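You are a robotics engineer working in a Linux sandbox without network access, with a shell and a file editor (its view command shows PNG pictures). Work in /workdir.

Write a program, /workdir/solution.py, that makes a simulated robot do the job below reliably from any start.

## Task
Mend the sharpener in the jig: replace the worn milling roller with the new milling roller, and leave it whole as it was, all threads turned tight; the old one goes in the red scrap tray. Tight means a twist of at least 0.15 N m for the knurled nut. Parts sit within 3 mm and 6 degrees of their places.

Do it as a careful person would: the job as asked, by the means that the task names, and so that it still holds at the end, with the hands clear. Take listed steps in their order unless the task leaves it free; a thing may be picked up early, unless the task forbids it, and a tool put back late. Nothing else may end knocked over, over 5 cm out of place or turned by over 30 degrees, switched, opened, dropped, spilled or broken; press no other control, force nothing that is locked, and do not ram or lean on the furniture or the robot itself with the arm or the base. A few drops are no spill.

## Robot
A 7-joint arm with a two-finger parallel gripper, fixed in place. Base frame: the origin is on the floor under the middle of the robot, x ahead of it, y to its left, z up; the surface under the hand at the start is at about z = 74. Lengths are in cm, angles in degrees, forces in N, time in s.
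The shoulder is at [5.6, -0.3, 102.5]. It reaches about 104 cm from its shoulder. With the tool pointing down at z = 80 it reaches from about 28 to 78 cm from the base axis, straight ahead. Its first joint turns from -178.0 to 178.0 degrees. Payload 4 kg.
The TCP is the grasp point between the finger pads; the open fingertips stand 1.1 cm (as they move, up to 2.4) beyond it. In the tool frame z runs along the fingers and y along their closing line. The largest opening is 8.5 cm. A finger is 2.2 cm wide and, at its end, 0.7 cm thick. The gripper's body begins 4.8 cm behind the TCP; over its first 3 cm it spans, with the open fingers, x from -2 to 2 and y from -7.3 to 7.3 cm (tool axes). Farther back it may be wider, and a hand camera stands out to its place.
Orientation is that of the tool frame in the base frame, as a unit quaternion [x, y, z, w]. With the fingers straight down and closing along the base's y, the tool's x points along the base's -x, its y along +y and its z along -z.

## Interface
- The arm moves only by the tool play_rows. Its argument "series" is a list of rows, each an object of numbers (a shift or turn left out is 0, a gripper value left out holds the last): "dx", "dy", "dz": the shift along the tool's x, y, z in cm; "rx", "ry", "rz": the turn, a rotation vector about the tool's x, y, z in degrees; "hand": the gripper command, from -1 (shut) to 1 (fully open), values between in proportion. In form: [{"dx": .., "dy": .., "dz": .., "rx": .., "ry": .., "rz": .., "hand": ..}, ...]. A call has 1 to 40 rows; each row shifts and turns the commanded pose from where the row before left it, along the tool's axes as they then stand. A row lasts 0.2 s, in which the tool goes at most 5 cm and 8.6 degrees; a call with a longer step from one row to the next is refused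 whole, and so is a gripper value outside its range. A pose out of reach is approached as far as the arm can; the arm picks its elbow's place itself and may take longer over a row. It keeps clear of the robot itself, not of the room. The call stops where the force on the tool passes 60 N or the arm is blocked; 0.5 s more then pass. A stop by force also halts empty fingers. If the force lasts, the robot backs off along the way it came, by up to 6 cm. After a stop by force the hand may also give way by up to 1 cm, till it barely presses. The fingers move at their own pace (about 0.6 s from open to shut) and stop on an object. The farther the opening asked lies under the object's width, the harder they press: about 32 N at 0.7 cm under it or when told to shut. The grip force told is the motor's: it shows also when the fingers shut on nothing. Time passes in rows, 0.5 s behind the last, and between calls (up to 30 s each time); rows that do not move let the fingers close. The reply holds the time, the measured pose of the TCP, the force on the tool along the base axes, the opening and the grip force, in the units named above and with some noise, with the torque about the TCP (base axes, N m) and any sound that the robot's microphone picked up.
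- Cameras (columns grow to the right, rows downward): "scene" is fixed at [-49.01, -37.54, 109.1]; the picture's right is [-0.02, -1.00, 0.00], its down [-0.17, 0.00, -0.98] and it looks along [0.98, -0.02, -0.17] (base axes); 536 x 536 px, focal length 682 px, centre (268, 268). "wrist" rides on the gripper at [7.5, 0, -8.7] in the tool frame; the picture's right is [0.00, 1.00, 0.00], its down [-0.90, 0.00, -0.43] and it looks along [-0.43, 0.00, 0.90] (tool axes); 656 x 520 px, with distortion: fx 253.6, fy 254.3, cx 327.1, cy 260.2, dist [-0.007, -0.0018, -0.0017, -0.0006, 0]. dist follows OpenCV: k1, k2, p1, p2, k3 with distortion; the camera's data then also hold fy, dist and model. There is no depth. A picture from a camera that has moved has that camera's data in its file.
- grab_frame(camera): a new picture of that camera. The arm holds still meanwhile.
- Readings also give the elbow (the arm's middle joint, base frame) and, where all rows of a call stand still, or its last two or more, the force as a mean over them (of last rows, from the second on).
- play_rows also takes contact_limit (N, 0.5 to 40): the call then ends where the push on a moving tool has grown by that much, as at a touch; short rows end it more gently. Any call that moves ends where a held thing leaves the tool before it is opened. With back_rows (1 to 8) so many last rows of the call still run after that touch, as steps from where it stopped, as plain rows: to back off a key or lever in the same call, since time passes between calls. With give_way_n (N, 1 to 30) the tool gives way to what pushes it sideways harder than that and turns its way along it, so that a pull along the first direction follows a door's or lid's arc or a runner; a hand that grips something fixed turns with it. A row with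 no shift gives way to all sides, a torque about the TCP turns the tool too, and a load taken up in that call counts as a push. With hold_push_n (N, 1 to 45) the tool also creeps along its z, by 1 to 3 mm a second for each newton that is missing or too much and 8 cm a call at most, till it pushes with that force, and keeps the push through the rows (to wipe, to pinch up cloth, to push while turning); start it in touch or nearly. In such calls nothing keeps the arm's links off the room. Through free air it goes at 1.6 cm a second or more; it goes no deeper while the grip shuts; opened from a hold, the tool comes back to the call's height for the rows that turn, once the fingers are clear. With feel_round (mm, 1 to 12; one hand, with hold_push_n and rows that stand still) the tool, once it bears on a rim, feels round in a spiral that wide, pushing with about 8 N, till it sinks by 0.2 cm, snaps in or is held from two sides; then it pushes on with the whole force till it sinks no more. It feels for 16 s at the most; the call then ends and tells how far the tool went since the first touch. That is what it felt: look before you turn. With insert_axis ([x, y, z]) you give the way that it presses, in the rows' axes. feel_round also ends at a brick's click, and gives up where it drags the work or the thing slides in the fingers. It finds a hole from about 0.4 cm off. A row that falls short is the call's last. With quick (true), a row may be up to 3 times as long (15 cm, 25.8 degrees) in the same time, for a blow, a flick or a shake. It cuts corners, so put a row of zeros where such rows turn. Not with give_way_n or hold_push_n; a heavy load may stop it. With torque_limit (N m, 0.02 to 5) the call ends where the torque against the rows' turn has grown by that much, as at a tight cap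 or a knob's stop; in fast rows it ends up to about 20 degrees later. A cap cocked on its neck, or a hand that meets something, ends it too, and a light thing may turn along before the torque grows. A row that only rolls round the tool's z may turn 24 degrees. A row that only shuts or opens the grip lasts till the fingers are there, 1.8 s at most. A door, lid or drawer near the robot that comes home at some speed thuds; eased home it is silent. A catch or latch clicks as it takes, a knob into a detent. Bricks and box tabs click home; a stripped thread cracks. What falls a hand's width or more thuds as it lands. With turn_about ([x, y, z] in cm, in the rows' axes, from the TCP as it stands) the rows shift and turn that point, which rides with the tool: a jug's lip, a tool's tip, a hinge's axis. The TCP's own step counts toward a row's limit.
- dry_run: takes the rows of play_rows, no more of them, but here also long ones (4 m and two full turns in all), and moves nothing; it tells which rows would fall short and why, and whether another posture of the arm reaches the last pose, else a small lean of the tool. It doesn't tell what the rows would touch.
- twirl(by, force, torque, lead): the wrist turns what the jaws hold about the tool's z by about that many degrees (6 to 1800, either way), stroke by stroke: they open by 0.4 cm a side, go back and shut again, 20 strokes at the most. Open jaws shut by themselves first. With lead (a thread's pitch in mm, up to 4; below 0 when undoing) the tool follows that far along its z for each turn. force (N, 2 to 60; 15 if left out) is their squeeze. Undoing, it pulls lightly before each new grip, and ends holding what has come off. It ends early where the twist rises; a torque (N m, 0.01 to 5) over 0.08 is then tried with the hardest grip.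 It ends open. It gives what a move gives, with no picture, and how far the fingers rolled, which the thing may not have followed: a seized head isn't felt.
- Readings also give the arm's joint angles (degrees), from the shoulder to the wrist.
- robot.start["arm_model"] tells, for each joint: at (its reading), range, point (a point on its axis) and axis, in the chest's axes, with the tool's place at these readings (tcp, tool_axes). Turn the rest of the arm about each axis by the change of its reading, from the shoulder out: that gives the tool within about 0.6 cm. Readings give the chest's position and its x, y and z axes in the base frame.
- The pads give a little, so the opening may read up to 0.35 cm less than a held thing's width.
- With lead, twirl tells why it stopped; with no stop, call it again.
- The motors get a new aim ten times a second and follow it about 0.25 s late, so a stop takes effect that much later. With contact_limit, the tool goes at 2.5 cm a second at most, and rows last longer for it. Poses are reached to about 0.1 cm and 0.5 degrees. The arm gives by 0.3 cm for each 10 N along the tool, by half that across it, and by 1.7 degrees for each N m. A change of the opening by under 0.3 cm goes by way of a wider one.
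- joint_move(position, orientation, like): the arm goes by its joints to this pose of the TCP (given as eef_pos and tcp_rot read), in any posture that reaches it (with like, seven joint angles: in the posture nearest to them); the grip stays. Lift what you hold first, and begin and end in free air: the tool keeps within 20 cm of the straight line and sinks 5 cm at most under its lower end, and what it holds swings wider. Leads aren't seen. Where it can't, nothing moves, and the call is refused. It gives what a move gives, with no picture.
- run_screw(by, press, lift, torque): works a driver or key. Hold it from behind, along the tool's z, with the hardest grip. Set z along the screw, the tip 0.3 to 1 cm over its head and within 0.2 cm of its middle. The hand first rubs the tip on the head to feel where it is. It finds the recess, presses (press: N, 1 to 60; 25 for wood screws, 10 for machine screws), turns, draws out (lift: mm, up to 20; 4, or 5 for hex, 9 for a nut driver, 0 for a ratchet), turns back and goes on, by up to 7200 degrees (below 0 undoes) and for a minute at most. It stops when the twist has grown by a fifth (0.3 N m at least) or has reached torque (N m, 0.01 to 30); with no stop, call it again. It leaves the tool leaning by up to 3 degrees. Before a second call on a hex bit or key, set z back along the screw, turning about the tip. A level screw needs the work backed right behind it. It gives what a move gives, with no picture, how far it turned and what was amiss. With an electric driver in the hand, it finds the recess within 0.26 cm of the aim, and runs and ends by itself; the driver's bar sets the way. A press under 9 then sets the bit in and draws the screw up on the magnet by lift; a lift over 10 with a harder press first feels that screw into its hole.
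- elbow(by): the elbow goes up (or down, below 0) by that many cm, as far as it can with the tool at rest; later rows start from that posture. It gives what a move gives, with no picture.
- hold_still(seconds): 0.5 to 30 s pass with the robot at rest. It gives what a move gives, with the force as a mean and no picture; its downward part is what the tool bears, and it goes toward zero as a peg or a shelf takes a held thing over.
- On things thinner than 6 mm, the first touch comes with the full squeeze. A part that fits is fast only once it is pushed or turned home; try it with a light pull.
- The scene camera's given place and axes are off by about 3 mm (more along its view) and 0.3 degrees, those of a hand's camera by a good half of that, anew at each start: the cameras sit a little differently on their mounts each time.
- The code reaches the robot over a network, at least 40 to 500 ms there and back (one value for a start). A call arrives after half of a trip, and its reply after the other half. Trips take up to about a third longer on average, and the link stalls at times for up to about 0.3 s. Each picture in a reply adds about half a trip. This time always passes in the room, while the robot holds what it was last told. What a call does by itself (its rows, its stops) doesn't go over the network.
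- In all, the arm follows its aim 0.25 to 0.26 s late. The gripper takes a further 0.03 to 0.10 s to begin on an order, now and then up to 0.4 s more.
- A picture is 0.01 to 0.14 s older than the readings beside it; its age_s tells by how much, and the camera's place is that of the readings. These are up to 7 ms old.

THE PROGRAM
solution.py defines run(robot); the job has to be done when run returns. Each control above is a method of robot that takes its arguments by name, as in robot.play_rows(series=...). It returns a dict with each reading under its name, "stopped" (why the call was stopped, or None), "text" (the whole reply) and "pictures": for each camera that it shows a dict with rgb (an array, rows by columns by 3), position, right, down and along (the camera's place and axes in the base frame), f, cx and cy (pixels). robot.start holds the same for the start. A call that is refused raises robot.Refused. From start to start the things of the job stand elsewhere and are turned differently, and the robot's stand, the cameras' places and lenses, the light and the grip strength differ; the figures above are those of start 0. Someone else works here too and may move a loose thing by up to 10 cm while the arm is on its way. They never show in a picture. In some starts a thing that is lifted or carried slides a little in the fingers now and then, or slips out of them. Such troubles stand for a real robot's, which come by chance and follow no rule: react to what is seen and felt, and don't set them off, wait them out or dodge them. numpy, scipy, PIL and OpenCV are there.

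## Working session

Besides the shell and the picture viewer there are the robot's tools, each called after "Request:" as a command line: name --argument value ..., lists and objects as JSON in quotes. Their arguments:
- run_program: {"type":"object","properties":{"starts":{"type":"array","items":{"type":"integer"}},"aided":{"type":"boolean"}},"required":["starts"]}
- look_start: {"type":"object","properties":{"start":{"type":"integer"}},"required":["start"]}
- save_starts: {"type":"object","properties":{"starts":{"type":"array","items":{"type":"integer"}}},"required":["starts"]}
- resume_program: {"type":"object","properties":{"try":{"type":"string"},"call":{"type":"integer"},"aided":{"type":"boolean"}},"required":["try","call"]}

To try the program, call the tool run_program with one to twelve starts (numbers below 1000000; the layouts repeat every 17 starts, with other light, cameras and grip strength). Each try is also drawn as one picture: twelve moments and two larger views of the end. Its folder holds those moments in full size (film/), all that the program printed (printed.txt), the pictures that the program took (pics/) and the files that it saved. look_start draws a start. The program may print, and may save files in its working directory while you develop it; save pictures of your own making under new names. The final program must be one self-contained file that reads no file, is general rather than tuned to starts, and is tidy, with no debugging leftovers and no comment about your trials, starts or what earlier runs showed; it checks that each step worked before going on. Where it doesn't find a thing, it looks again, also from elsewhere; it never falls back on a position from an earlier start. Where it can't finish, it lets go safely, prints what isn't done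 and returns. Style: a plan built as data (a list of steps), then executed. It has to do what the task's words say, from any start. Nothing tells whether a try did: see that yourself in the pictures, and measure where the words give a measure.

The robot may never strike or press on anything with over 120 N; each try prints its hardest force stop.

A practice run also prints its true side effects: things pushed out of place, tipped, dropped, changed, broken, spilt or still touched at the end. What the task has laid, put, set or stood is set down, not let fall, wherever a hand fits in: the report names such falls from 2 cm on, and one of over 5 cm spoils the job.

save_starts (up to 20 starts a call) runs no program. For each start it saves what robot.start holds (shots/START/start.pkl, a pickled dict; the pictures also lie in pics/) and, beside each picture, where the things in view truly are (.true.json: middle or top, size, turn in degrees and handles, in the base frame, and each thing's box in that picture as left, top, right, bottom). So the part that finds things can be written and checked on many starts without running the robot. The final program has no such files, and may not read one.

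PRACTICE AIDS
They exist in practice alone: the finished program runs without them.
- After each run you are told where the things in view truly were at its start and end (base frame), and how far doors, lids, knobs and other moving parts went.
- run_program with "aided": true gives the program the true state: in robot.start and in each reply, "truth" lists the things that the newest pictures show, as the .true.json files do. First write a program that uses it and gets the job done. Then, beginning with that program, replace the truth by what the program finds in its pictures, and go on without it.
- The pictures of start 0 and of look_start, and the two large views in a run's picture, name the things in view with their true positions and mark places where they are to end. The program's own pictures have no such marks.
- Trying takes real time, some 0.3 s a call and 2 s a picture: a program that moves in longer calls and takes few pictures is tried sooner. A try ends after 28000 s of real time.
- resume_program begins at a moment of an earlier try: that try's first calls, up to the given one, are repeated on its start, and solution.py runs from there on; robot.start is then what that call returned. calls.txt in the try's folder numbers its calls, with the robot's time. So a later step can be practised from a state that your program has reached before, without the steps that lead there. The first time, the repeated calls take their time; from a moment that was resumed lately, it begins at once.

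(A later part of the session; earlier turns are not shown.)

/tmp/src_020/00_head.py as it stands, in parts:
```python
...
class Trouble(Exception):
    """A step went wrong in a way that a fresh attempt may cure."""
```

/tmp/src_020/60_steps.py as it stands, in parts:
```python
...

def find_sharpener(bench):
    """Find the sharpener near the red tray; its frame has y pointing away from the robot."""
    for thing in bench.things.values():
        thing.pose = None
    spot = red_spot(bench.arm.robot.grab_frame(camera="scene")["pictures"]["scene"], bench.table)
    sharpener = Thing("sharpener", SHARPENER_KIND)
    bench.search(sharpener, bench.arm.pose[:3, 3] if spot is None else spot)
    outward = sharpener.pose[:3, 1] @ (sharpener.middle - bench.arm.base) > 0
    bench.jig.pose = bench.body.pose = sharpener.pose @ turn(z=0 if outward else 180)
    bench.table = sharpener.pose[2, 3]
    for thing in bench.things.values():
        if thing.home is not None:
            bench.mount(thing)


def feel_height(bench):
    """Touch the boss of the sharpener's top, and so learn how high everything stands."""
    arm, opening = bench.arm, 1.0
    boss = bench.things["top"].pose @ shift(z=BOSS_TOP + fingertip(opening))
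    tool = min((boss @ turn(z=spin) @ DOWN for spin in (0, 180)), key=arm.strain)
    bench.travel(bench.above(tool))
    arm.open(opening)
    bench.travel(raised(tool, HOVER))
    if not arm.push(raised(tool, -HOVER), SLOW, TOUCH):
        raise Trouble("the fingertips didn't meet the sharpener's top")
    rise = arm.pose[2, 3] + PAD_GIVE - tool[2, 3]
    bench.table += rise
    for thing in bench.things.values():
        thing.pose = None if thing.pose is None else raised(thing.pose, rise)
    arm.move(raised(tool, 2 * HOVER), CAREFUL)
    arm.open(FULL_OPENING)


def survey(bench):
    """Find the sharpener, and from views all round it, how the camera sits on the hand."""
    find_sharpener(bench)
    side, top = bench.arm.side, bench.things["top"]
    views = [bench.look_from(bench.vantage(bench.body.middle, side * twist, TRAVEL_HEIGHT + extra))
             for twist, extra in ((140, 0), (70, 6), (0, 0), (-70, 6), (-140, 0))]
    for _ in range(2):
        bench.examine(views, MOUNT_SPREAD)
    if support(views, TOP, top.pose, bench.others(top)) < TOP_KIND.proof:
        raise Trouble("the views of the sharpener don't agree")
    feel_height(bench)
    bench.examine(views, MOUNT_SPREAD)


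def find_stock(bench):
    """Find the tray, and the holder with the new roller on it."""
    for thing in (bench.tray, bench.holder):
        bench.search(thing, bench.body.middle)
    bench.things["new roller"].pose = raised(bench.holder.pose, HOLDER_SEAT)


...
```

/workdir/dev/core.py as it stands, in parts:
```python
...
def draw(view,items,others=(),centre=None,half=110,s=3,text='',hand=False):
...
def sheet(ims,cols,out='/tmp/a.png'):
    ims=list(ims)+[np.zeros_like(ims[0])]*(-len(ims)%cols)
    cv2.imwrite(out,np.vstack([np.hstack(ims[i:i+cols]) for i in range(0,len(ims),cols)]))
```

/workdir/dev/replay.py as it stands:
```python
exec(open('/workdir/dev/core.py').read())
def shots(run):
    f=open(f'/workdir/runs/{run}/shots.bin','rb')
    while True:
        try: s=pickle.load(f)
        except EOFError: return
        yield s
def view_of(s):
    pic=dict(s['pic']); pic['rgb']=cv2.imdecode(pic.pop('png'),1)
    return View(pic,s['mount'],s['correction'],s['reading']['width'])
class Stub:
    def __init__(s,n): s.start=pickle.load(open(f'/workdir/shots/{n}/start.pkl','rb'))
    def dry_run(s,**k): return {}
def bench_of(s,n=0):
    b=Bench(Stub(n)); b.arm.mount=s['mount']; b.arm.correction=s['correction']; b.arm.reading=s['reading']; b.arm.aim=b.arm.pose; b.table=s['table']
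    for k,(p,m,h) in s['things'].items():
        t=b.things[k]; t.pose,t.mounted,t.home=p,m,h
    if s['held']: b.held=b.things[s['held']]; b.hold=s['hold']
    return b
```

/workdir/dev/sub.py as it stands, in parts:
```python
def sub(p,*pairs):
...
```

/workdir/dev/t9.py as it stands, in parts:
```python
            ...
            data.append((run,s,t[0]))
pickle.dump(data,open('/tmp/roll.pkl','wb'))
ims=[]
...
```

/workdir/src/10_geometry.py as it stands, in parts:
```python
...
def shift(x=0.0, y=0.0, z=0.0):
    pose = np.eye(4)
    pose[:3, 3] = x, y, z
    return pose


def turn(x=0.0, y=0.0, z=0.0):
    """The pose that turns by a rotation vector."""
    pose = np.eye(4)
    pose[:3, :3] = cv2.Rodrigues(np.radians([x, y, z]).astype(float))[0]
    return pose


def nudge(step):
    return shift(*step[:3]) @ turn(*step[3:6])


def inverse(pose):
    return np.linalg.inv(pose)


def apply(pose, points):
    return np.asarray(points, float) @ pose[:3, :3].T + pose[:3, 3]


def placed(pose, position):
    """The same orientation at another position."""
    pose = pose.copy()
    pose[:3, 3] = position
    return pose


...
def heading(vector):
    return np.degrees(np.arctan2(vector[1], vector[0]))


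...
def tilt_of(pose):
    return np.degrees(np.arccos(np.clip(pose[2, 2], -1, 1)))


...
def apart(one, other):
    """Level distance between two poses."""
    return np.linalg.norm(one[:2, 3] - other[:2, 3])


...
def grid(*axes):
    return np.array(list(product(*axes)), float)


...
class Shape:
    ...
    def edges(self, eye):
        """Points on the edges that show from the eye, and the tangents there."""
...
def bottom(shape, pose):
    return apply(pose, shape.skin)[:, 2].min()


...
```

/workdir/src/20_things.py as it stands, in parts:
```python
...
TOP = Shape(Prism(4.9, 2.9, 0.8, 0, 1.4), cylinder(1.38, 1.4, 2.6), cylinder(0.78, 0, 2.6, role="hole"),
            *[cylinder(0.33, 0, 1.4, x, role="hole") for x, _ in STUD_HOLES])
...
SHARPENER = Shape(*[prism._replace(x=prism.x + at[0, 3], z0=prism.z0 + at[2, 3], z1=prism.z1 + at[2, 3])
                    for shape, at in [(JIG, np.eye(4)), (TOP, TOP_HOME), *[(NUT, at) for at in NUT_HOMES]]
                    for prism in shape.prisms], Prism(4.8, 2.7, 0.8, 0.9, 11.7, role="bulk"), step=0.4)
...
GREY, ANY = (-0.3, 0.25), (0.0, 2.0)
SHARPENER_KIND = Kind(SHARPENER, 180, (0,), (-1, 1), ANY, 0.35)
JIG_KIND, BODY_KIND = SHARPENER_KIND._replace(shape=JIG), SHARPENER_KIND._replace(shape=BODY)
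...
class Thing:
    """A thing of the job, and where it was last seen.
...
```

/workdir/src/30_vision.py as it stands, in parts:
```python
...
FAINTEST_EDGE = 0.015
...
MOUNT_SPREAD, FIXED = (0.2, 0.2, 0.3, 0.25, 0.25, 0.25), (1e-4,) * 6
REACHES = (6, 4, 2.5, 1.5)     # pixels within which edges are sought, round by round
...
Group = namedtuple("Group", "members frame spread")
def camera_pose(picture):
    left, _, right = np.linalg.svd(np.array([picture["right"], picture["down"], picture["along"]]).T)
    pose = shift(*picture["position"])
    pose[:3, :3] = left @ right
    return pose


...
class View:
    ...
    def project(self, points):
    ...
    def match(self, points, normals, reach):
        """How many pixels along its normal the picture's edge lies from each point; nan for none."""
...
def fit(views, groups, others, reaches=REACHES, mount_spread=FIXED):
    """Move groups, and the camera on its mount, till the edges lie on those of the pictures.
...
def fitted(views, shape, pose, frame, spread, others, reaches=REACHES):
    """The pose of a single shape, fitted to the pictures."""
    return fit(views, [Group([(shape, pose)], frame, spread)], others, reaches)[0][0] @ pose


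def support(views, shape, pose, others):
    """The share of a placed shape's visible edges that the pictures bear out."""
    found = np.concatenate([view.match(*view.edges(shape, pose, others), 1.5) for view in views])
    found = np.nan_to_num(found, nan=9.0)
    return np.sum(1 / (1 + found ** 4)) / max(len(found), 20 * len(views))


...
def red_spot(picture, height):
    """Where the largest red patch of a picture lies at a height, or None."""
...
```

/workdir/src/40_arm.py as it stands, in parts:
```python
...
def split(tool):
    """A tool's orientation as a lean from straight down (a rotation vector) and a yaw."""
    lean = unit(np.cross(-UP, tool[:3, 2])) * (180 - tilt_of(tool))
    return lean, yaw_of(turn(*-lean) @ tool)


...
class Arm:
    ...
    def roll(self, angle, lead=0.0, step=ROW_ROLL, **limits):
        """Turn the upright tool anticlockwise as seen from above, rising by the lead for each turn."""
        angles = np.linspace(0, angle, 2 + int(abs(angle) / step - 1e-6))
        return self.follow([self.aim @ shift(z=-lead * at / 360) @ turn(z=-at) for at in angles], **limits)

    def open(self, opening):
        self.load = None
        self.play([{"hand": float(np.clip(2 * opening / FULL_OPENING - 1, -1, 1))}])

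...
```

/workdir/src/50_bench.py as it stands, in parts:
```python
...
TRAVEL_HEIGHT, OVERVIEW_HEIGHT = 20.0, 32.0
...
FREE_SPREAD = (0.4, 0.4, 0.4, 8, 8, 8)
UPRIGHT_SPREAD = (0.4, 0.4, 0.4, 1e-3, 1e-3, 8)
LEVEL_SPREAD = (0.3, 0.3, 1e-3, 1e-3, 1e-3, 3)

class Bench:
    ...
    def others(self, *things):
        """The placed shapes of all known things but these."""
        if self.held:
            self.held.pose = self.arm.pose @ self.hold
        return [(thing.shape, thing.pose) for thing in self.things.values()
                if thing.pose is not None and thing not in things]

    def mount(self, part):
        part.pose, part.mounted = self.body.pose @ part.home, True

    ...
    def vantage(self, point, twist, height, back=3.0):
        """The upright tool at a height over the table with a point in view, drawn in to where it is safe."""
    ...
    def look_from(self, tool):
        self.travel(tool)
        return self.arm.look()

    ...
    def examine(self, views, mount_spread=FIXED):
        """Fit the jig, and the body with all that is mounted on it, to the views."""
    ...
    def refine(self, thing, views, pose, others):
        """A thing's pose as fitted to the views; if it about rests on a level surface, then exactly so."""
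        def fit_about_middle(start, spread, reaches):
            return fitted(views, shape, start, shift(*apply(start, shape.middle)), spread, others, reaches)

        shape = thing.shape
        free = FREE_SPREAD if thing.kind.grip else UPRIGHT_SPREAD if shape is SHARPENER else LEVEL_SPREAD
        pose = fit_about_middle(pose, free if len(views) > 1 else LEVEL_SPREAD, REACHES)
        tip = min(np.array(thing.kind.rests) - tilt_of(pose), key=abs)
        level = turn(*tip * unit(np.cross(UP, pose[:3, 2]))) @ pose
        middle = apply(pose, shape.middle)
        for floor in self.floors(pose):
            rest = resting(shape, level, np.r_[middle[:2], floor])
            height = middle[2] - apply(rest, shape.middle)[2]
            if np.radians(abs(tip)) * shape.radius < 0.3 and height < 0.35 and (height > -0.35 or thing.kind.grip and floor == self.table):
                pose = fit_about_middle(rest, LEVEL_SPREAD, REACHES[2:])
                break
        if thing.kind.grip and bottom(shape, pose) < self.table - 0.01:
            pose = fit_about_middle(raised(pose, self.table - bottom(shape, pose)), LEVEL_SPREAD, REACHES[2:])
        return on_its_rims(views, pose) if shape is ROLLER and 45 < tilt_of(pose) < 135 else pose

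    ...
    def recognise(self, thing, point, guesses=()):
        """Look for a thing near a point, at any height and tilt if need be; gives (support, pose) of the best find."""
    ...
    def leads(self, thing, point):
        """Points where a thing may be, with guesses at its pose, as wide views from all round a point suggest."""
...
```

```bash
cd /workdir; cat > dev/t12.py <<'E'
exec(open('/workdir/dev/replay.py').read())
rng=np.random.default_rng(int(sys.argv[1]))
runs=['020_start16','020_start3','020_start7','019_start2','019_start9','019_start12','020_start1','020_start13','019_start0','019_start8']
for run in runs:
    S=[]
    for s in shots(run):
        if s['cam']=='wrist': S.append(s)
        if len(S)==9: break
    true=S[8]['correction']; tb=S[8]['things']['body'][0]
    for trial in range(2):
        err=nudge(rng.normal(size=6)*[.25,.25,.35,.3,.3,.3])
        out=[]
        for mode in ('plain','wide','wide10'):
            b=bench_of(S[0],int(run.split('start')[1])); b.arm.correction=true@err
            def V(k): s=dict(S[k]); s['correction']=b.arm.correction; return view_of(s)
            sh=Thing('s',SHARPENER_KIND); ov=V(0)
            p=fitted([ov],SHARPENER,placed(tb,np.r_[tb[:2,3]+0.2,74.]),placed(np.eye(4),tb[:3,3]),LEVEL_SPREAD,[]); s1=support([ov],SHARPENER,p,[])
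            b.jig.pose=b.body.pose=p
            for t in b.things.values():
                if t.home is not None: b.mount(t)
            views=[V(k) for k in range(3,8)]+([ov] if mode!='plain' else [])
            try:
                for it in range(3 if mode=='wide10' else 2):
                    if mode=='wide10' and it==0:
                        old=fit.__defaults__; fit.__defaults__=((12,8,6,4),old[1]); b.examine(views,MOUNT_SPREAD); fit.__defaults__=old
                    else: b.examine(views,MOUNT_SPREAD)
            except Trouble as e: out.append('TROUBLE'); continue
            top=b.things['top']; out.append('%s %.2f e%.2f'%(mode,support(views,TOP,top.pose,b.others(top)),apart(b.body.pose,tb)))
        print(run,err[:3,3],'single %.2f'%s1,' | '.join(out),flush=True)
E
(OMP_NUM_THREADS=1 timeout 560 python dev/t12.py 1 > /tmp/o1 2>&1 &  OMP_NUM_THREADS=1 timeout 560 python dev/t12.py 2 > /tmp/o2 2>&1; wait); cat /tmp/o1 /tmp/o2
```

```text
020_start16 [0.09 0.21 0.12] single 0.82 plain 0.78 e0.00 | wide 0.78 e0.01 | wide10 0.78 e0.01
020_start16 [-0.13  0.15  0.13] single 0.80 plain 0.78 e0.00 | wide 0.78 e0.01 | wide10 0.78 e0.01
020_start3 [-0.18 -0.04 -0.17] single 0.88 plain 0.84 e0.00 | wide 0.85 e0.00 | wide10 0.85 e0.00
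020_start3 [-0.2  -0.06  0.  ] single 0.89 plain 0.84 e0.00 | wide 0.85 e0.00 | wide10 0.85 e0.00
020_start7 [-0.68 -0.47 -0.06] single 0.46 plain 0.74 e0.00 | wide 0.71 e0.00 | wide10 0.71 e0.00
020_start7 [ 0.53 -0.28 -0.13] single 0.57 plain 0.22 e0.84 | wide 0.25 e0.83 | wide10 0.28 e0.85
019_start2 [-0.13 -0.41  0.06] single 0.62 plain 0.22 e0.50 | wide 0.34 e0.58 | wide10 0.75 e0.00
019_start2 [-0.02 -0.24 -0.03] single 0.68 plain 0.78 e0.00 | wide 0.75 e0.00 | wide10 0.75 e0.00
019_start9 [0.15 0.22 0.11] single 0.81 plain 0.82 e0.00 | wide 0.80 e0.00 | wide10 0.80 e0.00
019_start9 [ 0.22 -0.27  0.32] single 0.68 plain 0.82 e0.00 | wide 0.80 e0.00 | wide10 0.80 e0.00
019_start12 [ 0.01  0.07 -0.34] single 0.82 plain 0.82 e0.00 | wide 0.82 e0.00 | wide10 0.82 e0.00
019_start12 [ 0.06  0.19 -0.58] single 0.73 plain 0.82 e0.00 | wide 0.82 e0.00 | wide10 0.82 e0.00
020_start1 [-0.2   0.19  0.09] single 0.78 plain 0.78 e0.00 | wide 0.79 e0.00 | wide10 0.79 e0.00
020_start1 [-0.03 -0.11  0.27] single 0.45 plain 0.78 e0.00 | wide 0.79 e0.00 | wide10 0.79 e0.00
020_start13 [ 0.22  0.17 -0.22] single 0.71 plain 0.75 e0.00 | wide 0.73 e0.00 | wide10 0.73 e0.00
020_start13 [ 0.22  0.06 -0.03] single 0.71 plain 0.75 e0.00 | wide 0.73 e0.00 | wide10 0.73 e0.00
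019_start0 [-0.03  0.01 -0.5 ] single 0.81 plain 0.79 e0.00 | wide 0.81 e0.00 | wide10 0.81 e0.00
019_start0 [-0.03  0.17  0.43] single 0.73 plain 0.79 e0.00 | wide 0.80 e0.00 | wide10 0.81 e0.00
019_start8 [ 0.44 -0.03 -0.24] single 0.85 plain 0.76 e0.00 | wide 0.77 e0.00 | wide10 0.77 e0.00
019_start8 [ 0.01  0.   -0.25] single 0.86 plain 0.76 e0.00 | wide 0.77 e0.00 | wide10 0.77 e0.00
020_start16 [ 0.05 -0.13 -0.14] single 0.78 TROUBLE | wide 0.78 e0.01 | wide10 0.78 e0.01
020_start16 [-0.08  0.19  0.1 ] single 0.82 plain 0.78 e0.00 | wide 0.78 e0.01 | wide10 0.78 e0.01
020_start3 [-0.08 -0.2   0.16] single 0.88 plain 0.84 e0.00 | wide 0.85 e0.00 | wide10 0.85 e0.00
020_start3 [ 0.03 -0.22  0.29] single 0.82 plain 0.84 e0.00 | wide 0.85 e0.00 | wide10 0.85 e0.00
020_start7 [-0.25  0.2   0.72] single 0.31 plain 0.25 e0.77 | wide 0.24 e0.76 | TROUBLE
020_start7 [0.21 0.03 0.38] single 0.58 plain 0.75 e0.00 | wide 0.71 e0.00 | wide10 0.71 e0.00
019_start2 [-0.04  0.22 -0.4 ] single 0.64 plain 0.78 e0.00 | wide 0.75 e0.00 | wide10 0.75 e0.00
019_start2 [-0.19 -0.27 -0.2 ] single 0.68 plain 0.78 e0.00 | wide 0.75 e0.00 | wide10 0.75 e0.00
019_start9 [-0.47  0.28  0.36] single 0.77 plain 0.29 e0.38 | wide 0.34 e0.35 | wide10 0.80 e0.00
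019_start9 [0.02 0.25 0.83] single 0.59 plain 0.82 e0.00 | wide 0.81 e0.00 | wide10 0.81 e0.00
019_start12 [ 0.16 -0.05 -0.06] single 0.83 plain 0.82 e0.00 | wide 0.82 e0.00 | wide10 0.82 e0.00
019_start12 [-0.38 -0.61  0.42] single 0.66 TROUBLE | wide 0.82 e0.00 | wide10 0.82 e0.00
020_start1 [-0.19  0.12 -0.03] single 0.80 plain 0.78 e0.01 | wide 0.79 e0.01 | wide10 0.79 e0.01
020_start1 [ 0.09  0.1  -0.1 ] single 0.82 plain 0.78 e0.01 | wide 0.79 e0.01 | wide10 0.79 e0.01
020_start13 [-0.19 -0.03 -0.32] single 0.72 plain 0.75 e0.01 | wide 0.73 e0.01 | wide10 0.73 e0.01
020_start13 [ 0.36 -0.17  0.05] single 0.68 plain 0.75 e0.01 | wide 0.73 e0.01 | wide10 0.73 e0.01
019_start0 [-0.11 -0.18 -0.24] single 0.85 plain 0.79 e0.00 | wide 0.81 e0.00 | wide10 0.81 e0.00
019_start0 [0.1  0.23 0.23] single 0.71 plain 0.79 e0.00 | wide 0.81 e0.00 | wide10 0.80 e0.00
019_start8 [ 0.47 -0.26  0.34] single 0.73 plain 0.77 e0.00 | wide 0.78 e0.00 | wide10 0.78 e0.00
019_start8 [ 0.22 -0.04 -0.34] single 0.82 plain 0.77 e0.00 | wide 0.78 e0.00 | wide10 0.78 e0.00
```

```bash
cd /workdir; python - <<'E'
s=open('dev/t12.py').read()
i=s.index("            views=[V(k)"); j=s.index("            except Trouble")
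s=s[:i]+'''            views=[ov]
            try:
                for k in range(3,8):
                    views.append(V(k))
                    if mode=='inc': b.examine(views,MOUNT_SPREAD)
                    else:
                        (m,),c=fit(views,[Group([(SHARPENER,p)],p,LEVEL_SPREAD)],[],(9,6,4,2.5) if mode=='one9' else REACHES,MOUNT_SPREAD); p=m@p; b.arm.correction=b.arm.correction@c
                if mode!='inc':
                    b.jig.pose=b.body.pose=p
                    for t in b.things.values():
                        if t.home is not None: b.mount(t)
                    b.examine(views,MOUNT_SPREAD)
'''+s[j:]
s=s.replace("('plain','wide','wide10')","('inc','one','one9')").replace("[.25,.25,.35,.3,.3,.3]","[.35,.35,.4,.3,.3,.3]")
open('dev/t12.py','w').write(s)
E
(OMP_NUM_THREADS=1 timeout 570 python dev/t12.py 1 > /tmp/o1 2>&1 &  OMP_NUM_THREADS=1 timeout 570 python dev/t12.py 2 > /tmp/o2 2>&1; wait); cat /tmp/o1 /tmp/o2
```

```text
020_start16 [0.12 0.29 0.13] single 0.82 inc 0.41 e0.54 | one 0.43 e0.62 | one9 0.78 e0.01
020_start16 [-0.19  0.2   0.15] single 0.80 inc 0.78 e0.01 | one 0.78 e0.01 | one9 0.78 e0.01
020_start3 [-0.26 -0.06 -0.19] single 0.88 inc 0.85 e0.00 | one 0.85 e0.00 | one9 0.85 e0.00
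020_start3 [-0.27 -0.09  0.  ] single 0.89 inc 0.85 e0.00 | one 0.85 e0.00 | one9 0.85 e0.00
020_start7 [-0.95 -0.66 -0.07] single 0.29 TROUBLE | one 0.25 e1.13 | one9 0.19 e0.92
020_start7 [ 0.74 -0.39 -0.15] single 0.31 TROUBLE | one 0.23 e1.53 | one9 0.23 e1.23
019_start2 [-0.18 -0.58  0.07] single 0.59 inc 0.33 e0.57 | one 0.32 e0.65 | one9 0.75 e0.00
019_start2 [-0.03 -0.33 -0.04] single 0.68 inc 0.75 e0.00 | one 0.75 e0.00 | one9 0.75 e0.00
019_start9 [0.21 0.31 0.13] single 0.81 inc 0.80 e0.00 | one 0.80 e0.00 | one9 0.80 e0.00
019_start9 [ 0.31 -0.38  0.37] single 0.64 inc 0.80 e0.00 | one 0.80 e0.00 | one9 0.80 e0.00
019_start12 [ 0.02  0.1  -0.39] single 0.81 inc 0.82 e0.00 | one 0.82 e0.00 | one9 0.82 e0.00
019_start12 [ 0.08  0.27 -0.66] single 0.70 inc 0.82 e0.00 | one 0.82 e0.00 | one9 0.82 e0.00
020_start1 [-0.28  0.26  0.1 ] single 0.78 inc 0.79 e0.00 | one 0.79 e0.00 | one9 0.79 e0.00
020_start1 [-0.04 -0.16  0.31] single 0.44 inc 0.79 e0.00 | one 0.79 e0.00 | one9 0.79 e0.00
020_start13 [ 0.31  0.24 -0.26] single 0.72 inc 0.73 e0.00 | one 0.73 e0.00 | one9 0.73 e0.00
020_start13 [ 0.31  0.09 -0.04] single 0.71 inc 0.73 e0.00 | one 0.73 e0.00 | one9 0.73 e0.00
019_start0 [-0.05  0.01 -0.57] single 0.78 inc 0.81 e0.00 | one 0.80 e0.00 | one9 0.81 e0.00
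019_start0 [-0.04  0.23  0.49] single 0.71 inc 0.81 e0.00 | one 0.81 e0.00 | one9 0.81 e0.00
019_start8 [ 0.61 -0.04 -0.28] single 0.85 inc 0.77 e0.00 | one 0.77 e0.00 | one9 0.77 e0.00
019_start8 [ 0.01  0.   -0.29] single 0.86 inc 0.77 e0.00 | one 0.77 e0.00 | one9 0.77 e0.00
020_start16 [ 0.07 -0.18 -0.17] single 0.77 inc 0.78 e0.01 | one 0.78 e0.01 | one9 0.78 e0.01
020_start16 [-0.11  0.27  0.11] single 0.82 inc 0.78 e0.01 | one 0.78 e0.01 | one9 0.78 e0.01
020_start3 [-0.12 -0.28  0.18] single 0.86 inc 0.85 e0.00 | one 0.85 e0.00 | one9 0.85 e0.00
020_start3 [ 0.04 -0.31  0.34] single 0.79 inc 0.85 e0.00 | one 0.85 e0.00 | one9 0.85 e0.00
020_start7 [-0.35  0.27  0.82] single 0.32 TROUBLE | one 0.18 e1.34 | one9 0.23 e1.29
020_start7 [0.29 0.05 0.43] single 0.56 inc 0.71 e0.00 | one 0.71 e0.00 | one9 0.71 e0.00
019_start2 [-0.06  0.3  -0.45] single 0.62 inc 0.75 e0.00 | one 0.75 e0.00 | one9 0.75 e0.00
019_start2 [-0.27 -0.38 -0.23] single 0.68 inc 0.75 e0.00 | one 0.31 e0.72 | one9 0.75 e0.00
019_start9 [-0.66  0.39  0.41] single 0.77 inc 0.31 e1.00 | one 0.40 e0.53 | one9 0.34 e0.76
019_start9 [0.03 0.35 0.95] single 0.57 inc 0.80 e0.00 | one 0.80 e0.00 | one9 0.80 e0.00
019_start12 [ 0.23 -0.07 -0.07] single 0.83 inc 0.82 e0.00 | one 0.82 e0.00 | one9 0.82 e0.00
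019_start12 [-0.54 -0.85  0.48] single 0.45 inc 0.82 e0.00 | one 0.36 e0.76 | one9 0.82 e0.00
020_start1 [-0.26  0.17 -0.03] single 0.80 inc 0.44 e0.22 | one 0.42 e0.55 | one9 0.79 e0.00
020_start1 [ 0.12  0.15 -0.11] single 0.82 inc 0.79 e0.00 | one 0.79 e0.00 | one9 0.79 e0.00
020_start13 [-0.27 -0.05 -0.36] single 0.73 inc 0.73 e0.00 | one 0.73 e0.00 | one9 0.73 e0.00
020_start13 [ 0.5  -0.23  0.06] single 0.66 inc 0.73 e0.00 | one 0.73 e0.00 | one9 0.73 e0.00
019_start0 [-0.15 -0.25 -0.27] single 0.85 inc 0.81 e0.00 | one 0.80 e0.00 | one9 0.80 e0.00
019_start0 [0.14 0.32 0.26] single 0.71 inc 0.81 e0.00 | one 0.80 e0.00 | one9 0.80 e0.00
019_start8 [ 0.66 -0.37  0.39] single 0.70 inc 0.32 e1.27 | one 0.29 e1.26 | one9 0.32 e0.85
019_start8 [ 0.31 -0.06 -0.39] single 0.82 inc 0.77 e0.00 | one 0.77 e0.00 | one9 0.77 e0.00
```

```bash
cd /workdir; python - <<'E'
s=open('dev/t12.py').read()
i=s.index("            views=[ov]"); j=s.index("            except Trouble")
s=s[:i]+'''            views=[ov]+[V(k) for k in range(3,8)]
            try:
                for reaches in {'a':[(12,9,6,4)],'b':[(16,12,9,6,4)],'c':[(12,9,6),(9,6,4)]}[mode]:
                    (m,),c=fit(views,[Group([(SHARPENER,p)],p,LEVEL_SPREAD)],[],reaches,MOUNT_SPREAD); p=m@p; b.arm.correction=b.arm.correction@c
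                b.jig.pose=b.body.pose=p
                for t in b.things.values():
                    if t.home is not None: b.mount(t)
                b.examine(views,MOUNT_SPREAD)
'''+s[j:]
s=s.replace("('inc','one','one9')","'abc'")
open('dev/t12.py','w').write(s)
E
(OMP_NUM_THREADS=1 timeout 570 python dev/t12.py 1 > /tmp/o1 2>&1 &  OMP_NUM_THREADS=1 timeout 570 python dev/t12.py 2 > /tmp/o2 2>&1; wait); cat /tmp/o1 /tmp/o2 | grep -v "a 0.[78].*b 0.[78].*c 0.[78]"; cat /tmp/o1 /tmp/o2 | wc -l
```

```text
020_start7 [-0.95 -0.66 -0.07] single 0.29 a 0.18 e0.49 | b 0.20 e0.29 | c 0.16 e0.47
020_start7 [ 0.74 -0.39 -0.15] single 0.31 a 0.18 e0.70 | b 0.25 e0.50 | c 0.18 e0.70
019_start2 [-0.18 -0.58  0.07] single 0.59 a 0.32 e0.79 | b 0.34 e0.60 | c 0.32 e0.79
020_start7 [-0.35  0.27  0.82] single 0.32 a 0.26 e0.98 | b 0.71 e0.00 | c 0.28 e1.15
019_start2 [-0.27 -0.38 -0.23] single 0.68 a 0.34 e0.58 | b 0.75 e0.00 | c 0.34 e0.58
019_start9 [-0.66  0.39  0.41] single 0.77 a 0.32 e0.90 | b 0.35 e0.77 | c 0.36 e0.82
019_start12 [-0.54 -0.85  0.48] single 0.45 a 0.36 e0.76 | b 0.39 e0.59 | c 0.36 e0.77
40
```

```bash
cd /workdir; cat > /tmp/ed.py <<'E'
exec(open('/workdir/dev/sub.py').read())
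sub('60_steps.py',
(("def find_sharpener(", "def feel_height("), '''def calibrate(bench, point, pose):
    """From views all round the sharpener, learn how the camera sits on the hand; gives the sharpener's pose or None."""
    side = bench.arm.side
    views = [bench.look_from(bench.vantage(point, side * twist, TRAVEL_HEIGHT + extra))
             for twist, extra in ((140, 0), (70, 6), (0, 0), (-70, 6), (-140, 0))]
    for offset in grid((0, -0.4, 0.4), (0, -0.4, 0.4), [0]):
        for view in views:
            view.camera = camera_pose(view.picture) @ shift(*offset)
        (motion,), correction = fit(views, [Group([(SHARPENER, pose)], pose, LEVEL_SPREAD)], [], (12, 9, *REACHES), MOUNT_SPREAD)
        if support(views, SHARPENER, motion @ pose, []) > SHARPENER_KIND.proof:
            bench.arm.correction, bench.views = shift(*offset) @ correction, views
            return motion @ pose
    return None


def find_sharpener(bench):
    """Find the sharpener near the red tray; its frame has y pointing away from the robot."""
    for thing in bench.things.values():
        thing.pose = None
    spot = red_spot(bench.arm.robot.grab_frame(camera="scene")["pictures"]["scene"], bench.table)
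    for point, (guess,) in bench.leads(Thing("sharpener", SHARPENER_KIND), bench.arm.pose[:3, 3] if spot is None else spot):
        pose = calibrate(bench, point, guess)
        if pose is not None:
            bench.jig.pose = bench.body.pose = pose @ turn(z=0 if pose[:3, 1] @ (point - bench.arm.base) > 0 else 180)
            return
    raise Trouble("the sharpener is nowhere to be seen")


'''),
(("def survey(", "def find_stock("), '''def survey(bench):
    """Find out just where the sharpener and its parts are."""
    find_sharpener(bench)
    for thing in bench.things.values():
        if thing.home is not None:
            bench.mount(thing)
    bench.examine(bench.views, MOUNT_SPREAD)
    feel_height(bench)
    for _ in range(2):
        bench.examine(bench.views, MOUNT_SPREAD)


'''))
sub('20_things.py', ("(-1, 1), ANY, 0.35)", "(-1, 1), ANY, 0.52)"))
sub('50_bench.py', ("UPRIGHT_SPREAD = (0.4, 0.4, 0.4, 1e-3, 1e-3, 8)\n", ""),
("""        free = FREE_SPREAD if thing.kind.grip else UPRIGHT_SPREAD if shape is SHARPENER else LEVEL_SPREAD
        pose = fit_about_middle(pose, free if len(views) > 1 else LEVEL_SPREAD, REACHES)
""", """        pose = fit_about_middle(pose, FREE_SPREAD if thing.kind.grip and len(views) > 1 else LEVEL_SPREAD, REACHES)
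"""),
("and height < 0.35 and (height > -0.35 or thing.kind.grip and floor == self.table):", "and abs(height) < 0.35:"),
("if thing.kind.grip and bottom(shape, pose) < self.table - 0.01:", "if bottom(shape, pose) < self.table - 0.01:"))
E
python /tmp/ed.py; dev/build.sh
python - <<'E'
s=open('/workdir/dev/t12.py').read()
i=s.index("        out=[]")
s=s[:i]+'''        b=bench_of(S[0],int(run.split('start')[1]))
        def V(k):
            s=dict(S[k]); s['correction']=np.eye(4); pic=dict(s['pic']); C=camera_pose(pic)@true@err
            pic.update(position=C[:3,3],right=C[:3,0],down=C[:3,1],along=C[:3,2]); s['pic']=pic; s['mount']=s['mount']@true@err; return view_of(s)
        ov=V(0); it=iter(range(3,8)); b.look_from=lambda tool:V(next(it)); b.look_over=lambda p:ov
        t0=time.time(); lead=next(b.leads(Thing('s',SHARPENER_KIND),np.array([40,-40,74.])),None)
        if lead is None: print(run,err[:3,3],'NO LEAD'); continue
        p=calibrate(b,lead[0],lead[1][0])
        print(run,err[:3,3],'single %.2f'%support([ov],SHARPENER,lead[1][0],[]),None if p is None else 'sup %.2f e%.2f'%(support(b.views,SHARPENER,p,[]),apart(p,tb)),'%.0fs'%(time.time()-t0),flush=True)
'''
open('/workdir/dev/t12.py','w').write(s)
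E
(OMP_NUM_THREADS=1 timeout 570 python dev/t12.py 1 > /tmp/o1 2>&1 &  OMP_NUM_THREADS=1 timeout 570 python dev/t12.py 2 > /tmp/o2 2>&1; wait); cat /tmp/o1 /tmp/o2
```

```text
1626 solution.py
020_start16 [0.12 0.29 0.13] single 0.82 sup 0.84 e0.01 19s
020_start16 [-0.19  0.2   0.15] single 0.81 sup 0.84 e0.01 19s
020_start3 [-0.26 -0.06 -0.19] single 0.88 sup 0.88 e0.01 17s
020_start3 [-0.27 -0.09  0.  ] single 0.89 sup 0.88 e0.01 19s
020_start7 [-0.95 -0.66 -0.07] single 0.60 None 19s
020_start7 [ 0.74 -0.39 -0.15] single 0.56 None 22s
019_start2 [-0.18 -0.58  0.07] single 0.60 sup 0.83 e0.01 19s
019_start2 [-0.03 -0.33 -0.04] single 0.68 sup 0.83 e0.01 18s
019_start9 [0.21 0.31 0.13] single 0.81 sup 0.87 e0.01 18s
019_start9 [ 0.31 -0.38  0.37] single 0.64 sup 0.87 e0.01 15s
019_start12 [ 0.02  0.1  -0.39] single 0.81 sup 0.86 e0.00 18s
019_start12 [ 0.08  0.27 -0.66] single 0.71 sup 0.86 e0.00 22s
020_start1 [-0.28  0.26  0.1 ] single 0.78 sup 0.81 e0.01 18s
020_start1 [-0.04 -0.16  0.31] single 0.66 sup 0.81 e0.01 19s
020_start13 [ 0.31  0.24 -0.26] single 0.71 sup 0.79 e0.02 21s
020_start13 [ 0.31  0.09 -0.04] single 0.71 sup 0.80 e0.02 19s
019_start0 [-0.05  0.01 -0.57] single 0.78 sup 0.85 e0.00 21s
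019_start0 [-0.04  0.23  0.49] single 0.72 sup 0.85 e0.00 19s
019_start8 [ 0.61 -0.04 -0.28] single 0.85 sup 0.84 e0.01 16s
019_start8 [ 0.01  0.   -0.29] single 0.86 sup 0.84 e0.01 15s
020_start16 [ 0.07 -0.18 -0.17] single 0.77 sup 0.84 e0.01 19s
020_start16 [-0.11  0.27  0.11] single 0.82 sup 0.84 e0.01 20s
020_start3 [-0.12 -0.28  0.18] single 0.86 sup 0.88 e0.01 18s
020_start3 [ 0.04 -0.31  0.34] single 0.79 sup 0.88 e0.01 19s
020_start7 [-0.35  0.27  0.82] single 0.47 None 22s
020_start7 [0.29 0.05 0.43] single 0.56 sup 0.80 e0.00 20s
019_start2 [-0.06  0.3  -0.45] single 0.62 sup 0.83 e0.01 19s
019_start2 [-0.27 -0.38 -0.23] single 0.68 sup 0.83 e0.01 20s
019_start9 [-0.66  0.39  0.41] single 0.77 None 20s
019_start9 [0.03 0.35 0.95] single 0.58 sup 0.87 e0.01 15s
019_start12 [ 0.23 -0.07 -0.07] single 0.83 sup 0.86 e0.00 16s
019_start12 [-0.54 -0.85  0.48] single 0.65 None 23s
020_start1 [-0.26  0.17 -0.03] single 0.80 sup 0.81 e0.01 19s
020_start1 [ 0.12  0.15 -0.11] single 0.82 sup 0.81 e0.01 20s
020_start13 [-0.27 -0.05 -0.36] single 0.73 sup 0.80 e0.02 20s
020_start13 [ 0.5  -0.23  0.06] single 0.66 sup 0.80 e0.02 19s
019_start0 [-0.15 -0.25 -0.27] single 0.85 sup 0.85 e0.00 18s
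019_start0 [0.14 0.32 0.26] single 0.71 sup 0.85 e0.00 20s
019_start8 [ 0.66 -0.37  0.39] single 0.70 sup 0.84 e0.01 17s
019_start8 [ 0.31 -0.06 -0.39] single 0.82 sup 0.84 e0.01 18s
```

```bash
cd /workdir; cat > dev/t13.py <<'E'
exec(open('/workdir/dev/replay.py').read())
import re
NAMES={'first nut':'knurled nut','second nut':'knurled nut','top':'sharpener top','ring gear':'ring gear','worn roller':'worn milling roller','new roller':'new milling roller'}
def centre_of(th,p):
    return apply(p,th.shape.middle)
for run in sys.argv[1:]:
    calls=[]; prev=''
    for l in open(f'/workdir/runs/{run}/log.txt'):
        m=re.match(r' *(\d+) +[\d.]+ +recognise (.*) (True|False) cpu ([\d.]+)',l)
        if m and m[2] in NAMES and float(m[4])>0.55: calls.append((int(m[1]),m[2],m[3]))
    need={n for n,_,_ in calls}; last=[]; count={}
    for s in shots(run):
        if s['cam']!='wrist': continue
        last=(last+[s])[-2:]
        for n,name,old in calls:
            if n!=s['n']: continue
            b=bench_of(s,int(run.split('start')[1])); th=b.things[name]; views=[view_of(x) for x in last]; b.look_at=lambda p:views
            mid=(views[0].tool[:3,3]+3*views[0].tool[:3,0]+views[1].tool[:3,3]+3*views[1].tool[:3,0])/2
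            own=np.linalg.norm((mid-th.middle)[:2])<2
            point=th.middle if own else mid
            ts=[t for t in s['truth'] if t['name']==NAMES[name] and 'centre' in t]
            twin=[o for o in b.things.values() if o is not th and NAMES.get(o.name)==NAMES[name]]
            ts=[t for t in ts if all(np.linalg.norm(o.middle-t['centre'])>1 for o in twin)]
            t=min(ts,key=lambda t:np.linalg.norm(t['centre']-point),default=None)
            key=(name,None if t is None else tuple(np.round(t['centre'])),tuple(np.round(point/3)))
            if key in count: continue
            count[key]=1
            t0=time.time(); sc,p=b.recognise(th,point,[th.pose] if own else [])
            there=t is not None and np.linalg.norm((t['centre']-point)[:2])<5.5
            e=None if p is None or t is None else np.linalg.norm(centre_of(th,p)-t['centre'])
            ok=(sc>=th.kind.proof and e<0.35 and abs(tilt_of(p)-t['tilt'])<10) if there else (sc<th.kind.proof or e is not None and e<0.35)
            print('ok ' if ok else 'BAD',run,n,name,'there' if there else 'absent','own' if own else '','%.2f'%sc,'' if e is None else 'e%.2f t%.0f/%s h%.0f'%(e,tilt_of(p),t['tilt'],heading(p[:3,2])),'' if p is None else centre_of(th,p),'%.0fs'%(time.time()-t0),flush=True)
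E
(OMP_NUM_THREADS=1 python dev/t13.py 020_start{1,3,4,5,6,7} > /tmp/o1 2>&1 &  OMP_NUM_THREADS=1 python dev/t13.py 020_start{10,11,13,14,15,16} > /tmp/o2 2>&1; wait); cat /tmp/o1 /tmp/o2 | grep -c ^ok;  cat /tmp/o1 /tmp/o2 | grep -v ^ok
```

```text
77
BAD 020_start3 516 new roller absent own 0.51 e0.35 t93/90 h148 [ 33.05 -32.92  74.76] 3s
BAD 020_start3 520 new roller there own 0.56 e0.46 t90/90 h148 [ 32.97 -33.    74.72] 5s
BAD 020_start4 264 worn roller there  0.37 e1.18 t7/0 h-135 [ 30.85 -66.62  77.3 ] 5s
BAD 020_start5 350 new roller there own 0.65 e8.18 t173/0 h-19 [ 43.81 -45.41  76.94] 5s
BAD 020_start6 358 new roller there own 0.73 e0.38 t1/0 h157 [ 39.59 -52.98  77.28] 5s
BAD 020_start7 373 worn roller there own 0.75 e10.70 t90/0 h-44 [ 47.17 -53.46  74.74] 6s
BAD 020_start7 399 worn roller there own 0.83 e9.38 t80/13 h-46 [ 47.23 -53.42  75.02] 6s
BAD 020_start7 467 new roller there own 0.81 e4.10 t91/0 h136 [ 45.66 -51.93  75.47] 6s
BAD 020_start11 335 new roller there own 0.58 e7.65 t34/33 h35 [ 38.52 -41.89  77.03] 5s
BAD 020_start11 341 new roller absent  0.53 e7.29 t40/33 h31 [ 40.14 -51.89  77.73] 5s
BAD 020_start11 374 new roller absent  0.57 e6.96 t13/33 h-40 [ 41.73 -50.39  77.89] 4s
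BAD 020_start11 378 new roller there own 0.43 e7.45 t180/33 h133 [ 40.34 -51.03  76.89] 4s
BAD 020_start11 602 new roller there own 0.59 e6.12 t6/33 h-26 [ 38.34 -51.53  78.6 ] 4s
BAD 020_start14 324 new roller there own 0.81 e7.94 t173/0 h-41 [ 51.72 -44.69  76.97] 5s
BAD 020_start15 233 second nut absent own 0.58 e0.58 t12/66 h-32 [ 39.5  -32.07  75.33] 2s
BAD 020_start15 443 new roller there own 0.60 e0.89 t90/90 h-43 [ 26.17 -52.77  74.74] 6s
BAD 020_start15 447 new roller there own 0.57 e0.58 t90/90 h136 [ 25.61 -52.33  74.73] 6s
BAD 020_start15 498 new roller there own 0.47 e0.70 t90/90 h-66 [ 27.24 -45.51  74.73] 4s
```

```bash
cd /workdir; cat > dev/t14.py <<'E'
exec(open('/workdir/dev/replay.py').read())
ims=[]
for a in sys.argv[1:]:
    run,n,name=a.split(':'); run='020_start'+run; n=int(n); name={'n':'new roller','w':'worn roller','1':'first nut','2':'second nut'}[name]; last=[]
    for s in shots(run):
        if s['cam']=='wrist': last=(last+[s])[-2:]
        if s['n']==n: break
    b=bench_of(s,int(run.split('start')[1])); th=b.things[name]; views=[view_of(x) for x in last]; b.look_at=lambda p:views
    mid=(views[0].tool[:3,3]+3*views[0].tool[:3,0]+views[1].tool[:3,3]+3*views[1].tool[:3,0])/2
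    own=np.linalg.norm((mid-th.middle)[:2])<2
    sc,p=b.recognise(th,th.middle if own else mid,[th.pose] if own else []); o=b.others(th)
    print(a,'%.2f'%sc,apply(inverse(b.jig.pose)@p,th.shape.middle),tilt_of(p),[len(v.edges(th.shape,p,o)[0]) for v in views],[len(v.edges(th.shape,p)[0]) for v in views])
    ims+=[draw(v,[(th.shape,p)],o,centre=apply(p,th.shape.middle),half=50,s=3,text=a) for v in views]
sheet(ims,6)
E
python dev/t14.py 4:264:w 5:350:n 6:358:n 7:373:w 7:467:n 11:335:n 14:324:n 15:443:n 15:447:n 15:498:n 3:520:n 15:233:2
```

```text
4:264:w 0.37 [16.32  3.91  3.3 ] 7.356993594231602 [33, 84] [33, 84]
5:350:n 0.65 [2.18 3.1  2.94] 173.1484398150664 [10, 26] [24, 80]
6:358:n 0.73 [10.45 -4.54  3.29] 0.9145541953445641 [74, 71] [74, 71]
7:373:w 0.75 [5.49 1.19 0.73] 89.99999999674014 [4, 33] [84, 81]
7:467:n 0.81 [ 5.44 -0.95  1.46] 90.59275432980712 [36, 27] [84, 81]
11:335:n 0.58 [-1.68 -3.17  3.04] 34.03018390081858 [43, 29] [89, 90]
14:324:n 0.81 [1.03 3.16 2.95] 172.96953585576748 [30, 24] [74, 74]
15:443:n 0.60 [ 4.79 -9.18  0.73] 89.99999996199189 [92, 89] [92, 89]
15:447:n 0.57 [ 4.87 -9.89  0.72] 90.00000015013548 [92, 81] [92, 81]
15:498:n 0.47 [ -1.11 -13.56   0.73] 89.99999995708788 [81, 81] [81, 81]
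3:520:n 0.56 [-8.9  -8.31  0.72] 90.0000001175316 [84, 92] [84, 92]
15:233:2 0.58 [-19.32 -14.31   1.32] 12.32392107321664 [84, 85] [84, 85]
```

View /tmp/a.png

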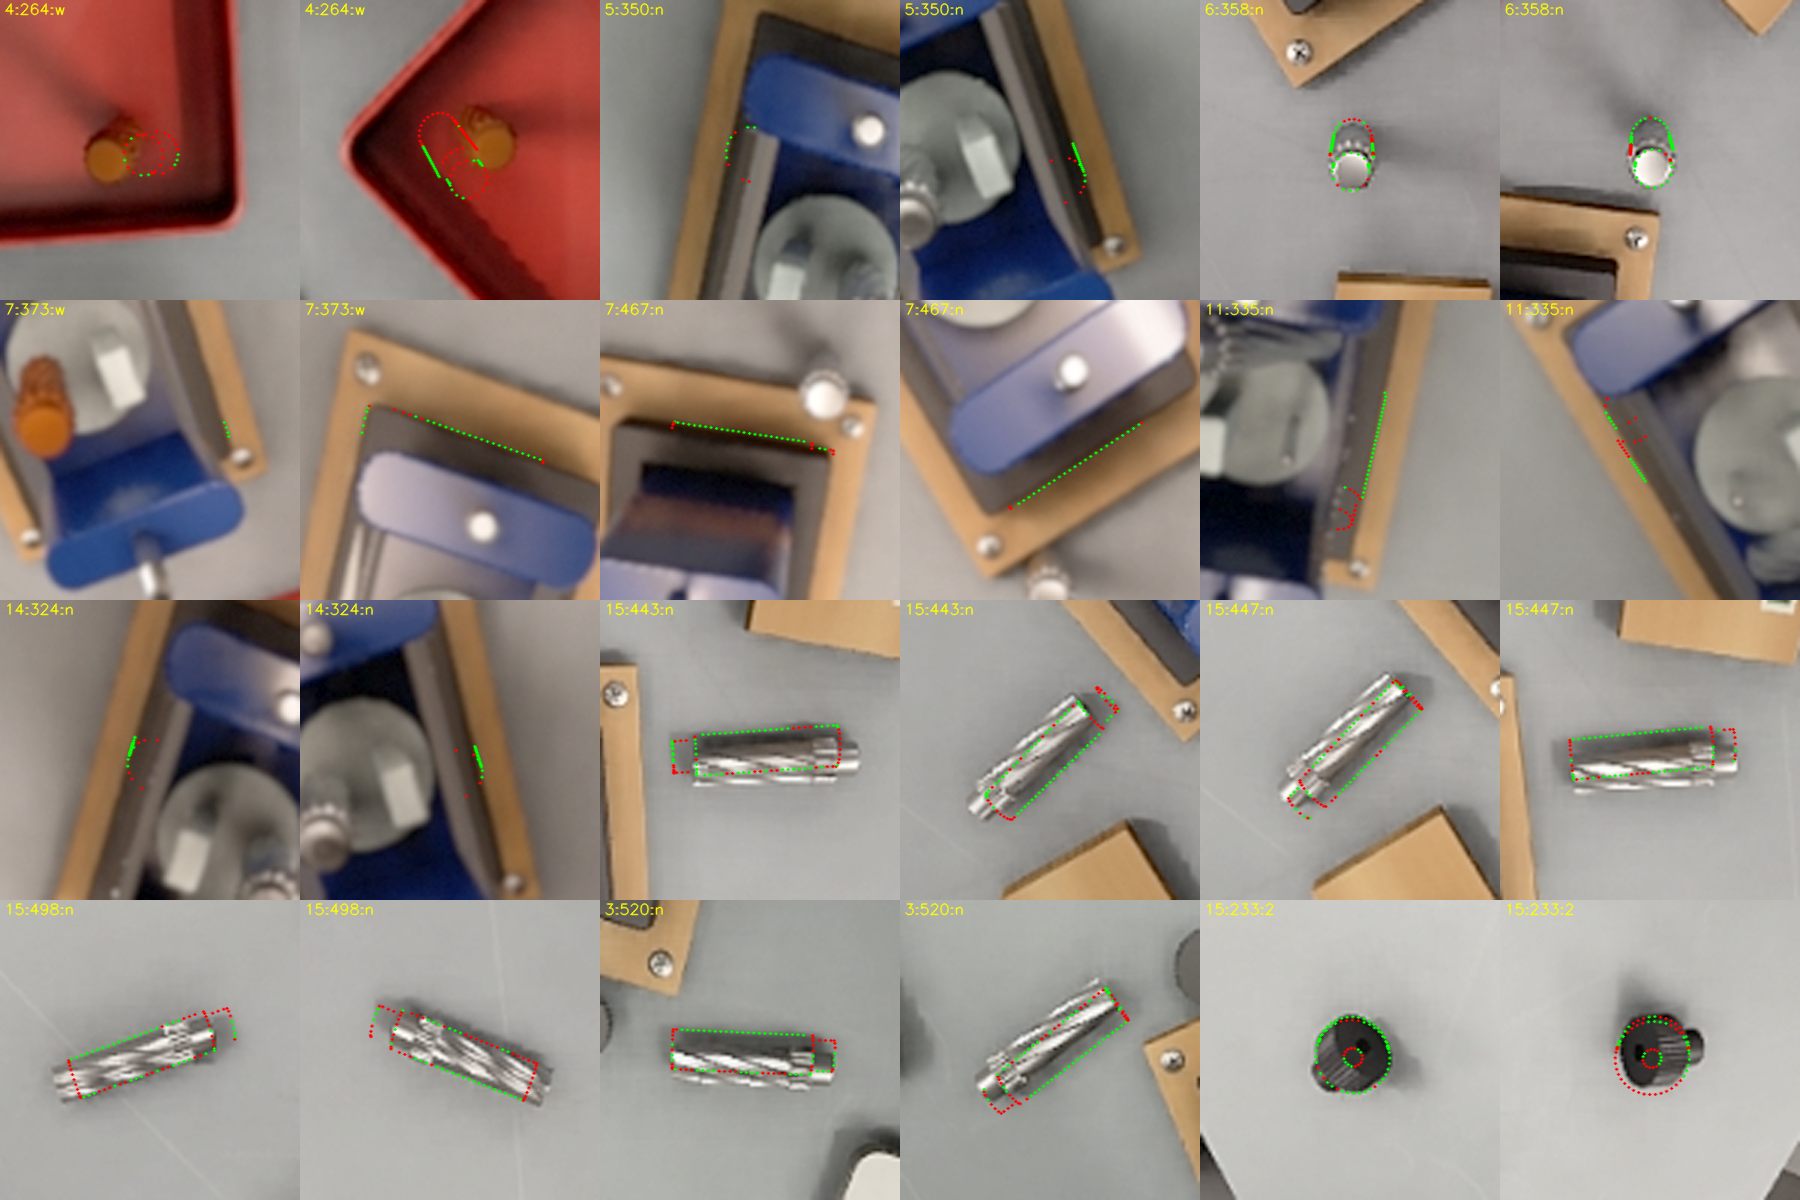

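```bash
cd /workdir; cat > dev/t15.py <<'E'
exec(open('/workdir/dev/replay.py').read())
data=pickle.load(open('/tmp/roll.pkl','rb')); ims=[]
for run,s,t in data:
    if s['n'] not in (381,435,478,510,518,520,563,445,447,496,498,541): continue
    v=view_of(s); c=v.project(np.array([t['centre']]))[0].astype(int); l,tp=c-40
    fine=np.hypot(*[g-cv2.GaussianBlur(g,(0,0),1.5) for g in (v.dx.mean(2),v.dy.mean(2))]); fine=fine/(fine+FAINTEST_EDGE)
    for m in (v.picture['rgb'][...,::-1],np.repeat((255*fine).astype(np.uint8)[...,None],3,2)):
        ims.append(cv2.resize(m[tp:tp+80,l:l+80],None,fx=2.5,fy=2.5,interpolation=cv2.INTER_CUBIC))
sheet(ims,8)
E
python dev/t15.py
```

```text
(no output)
```

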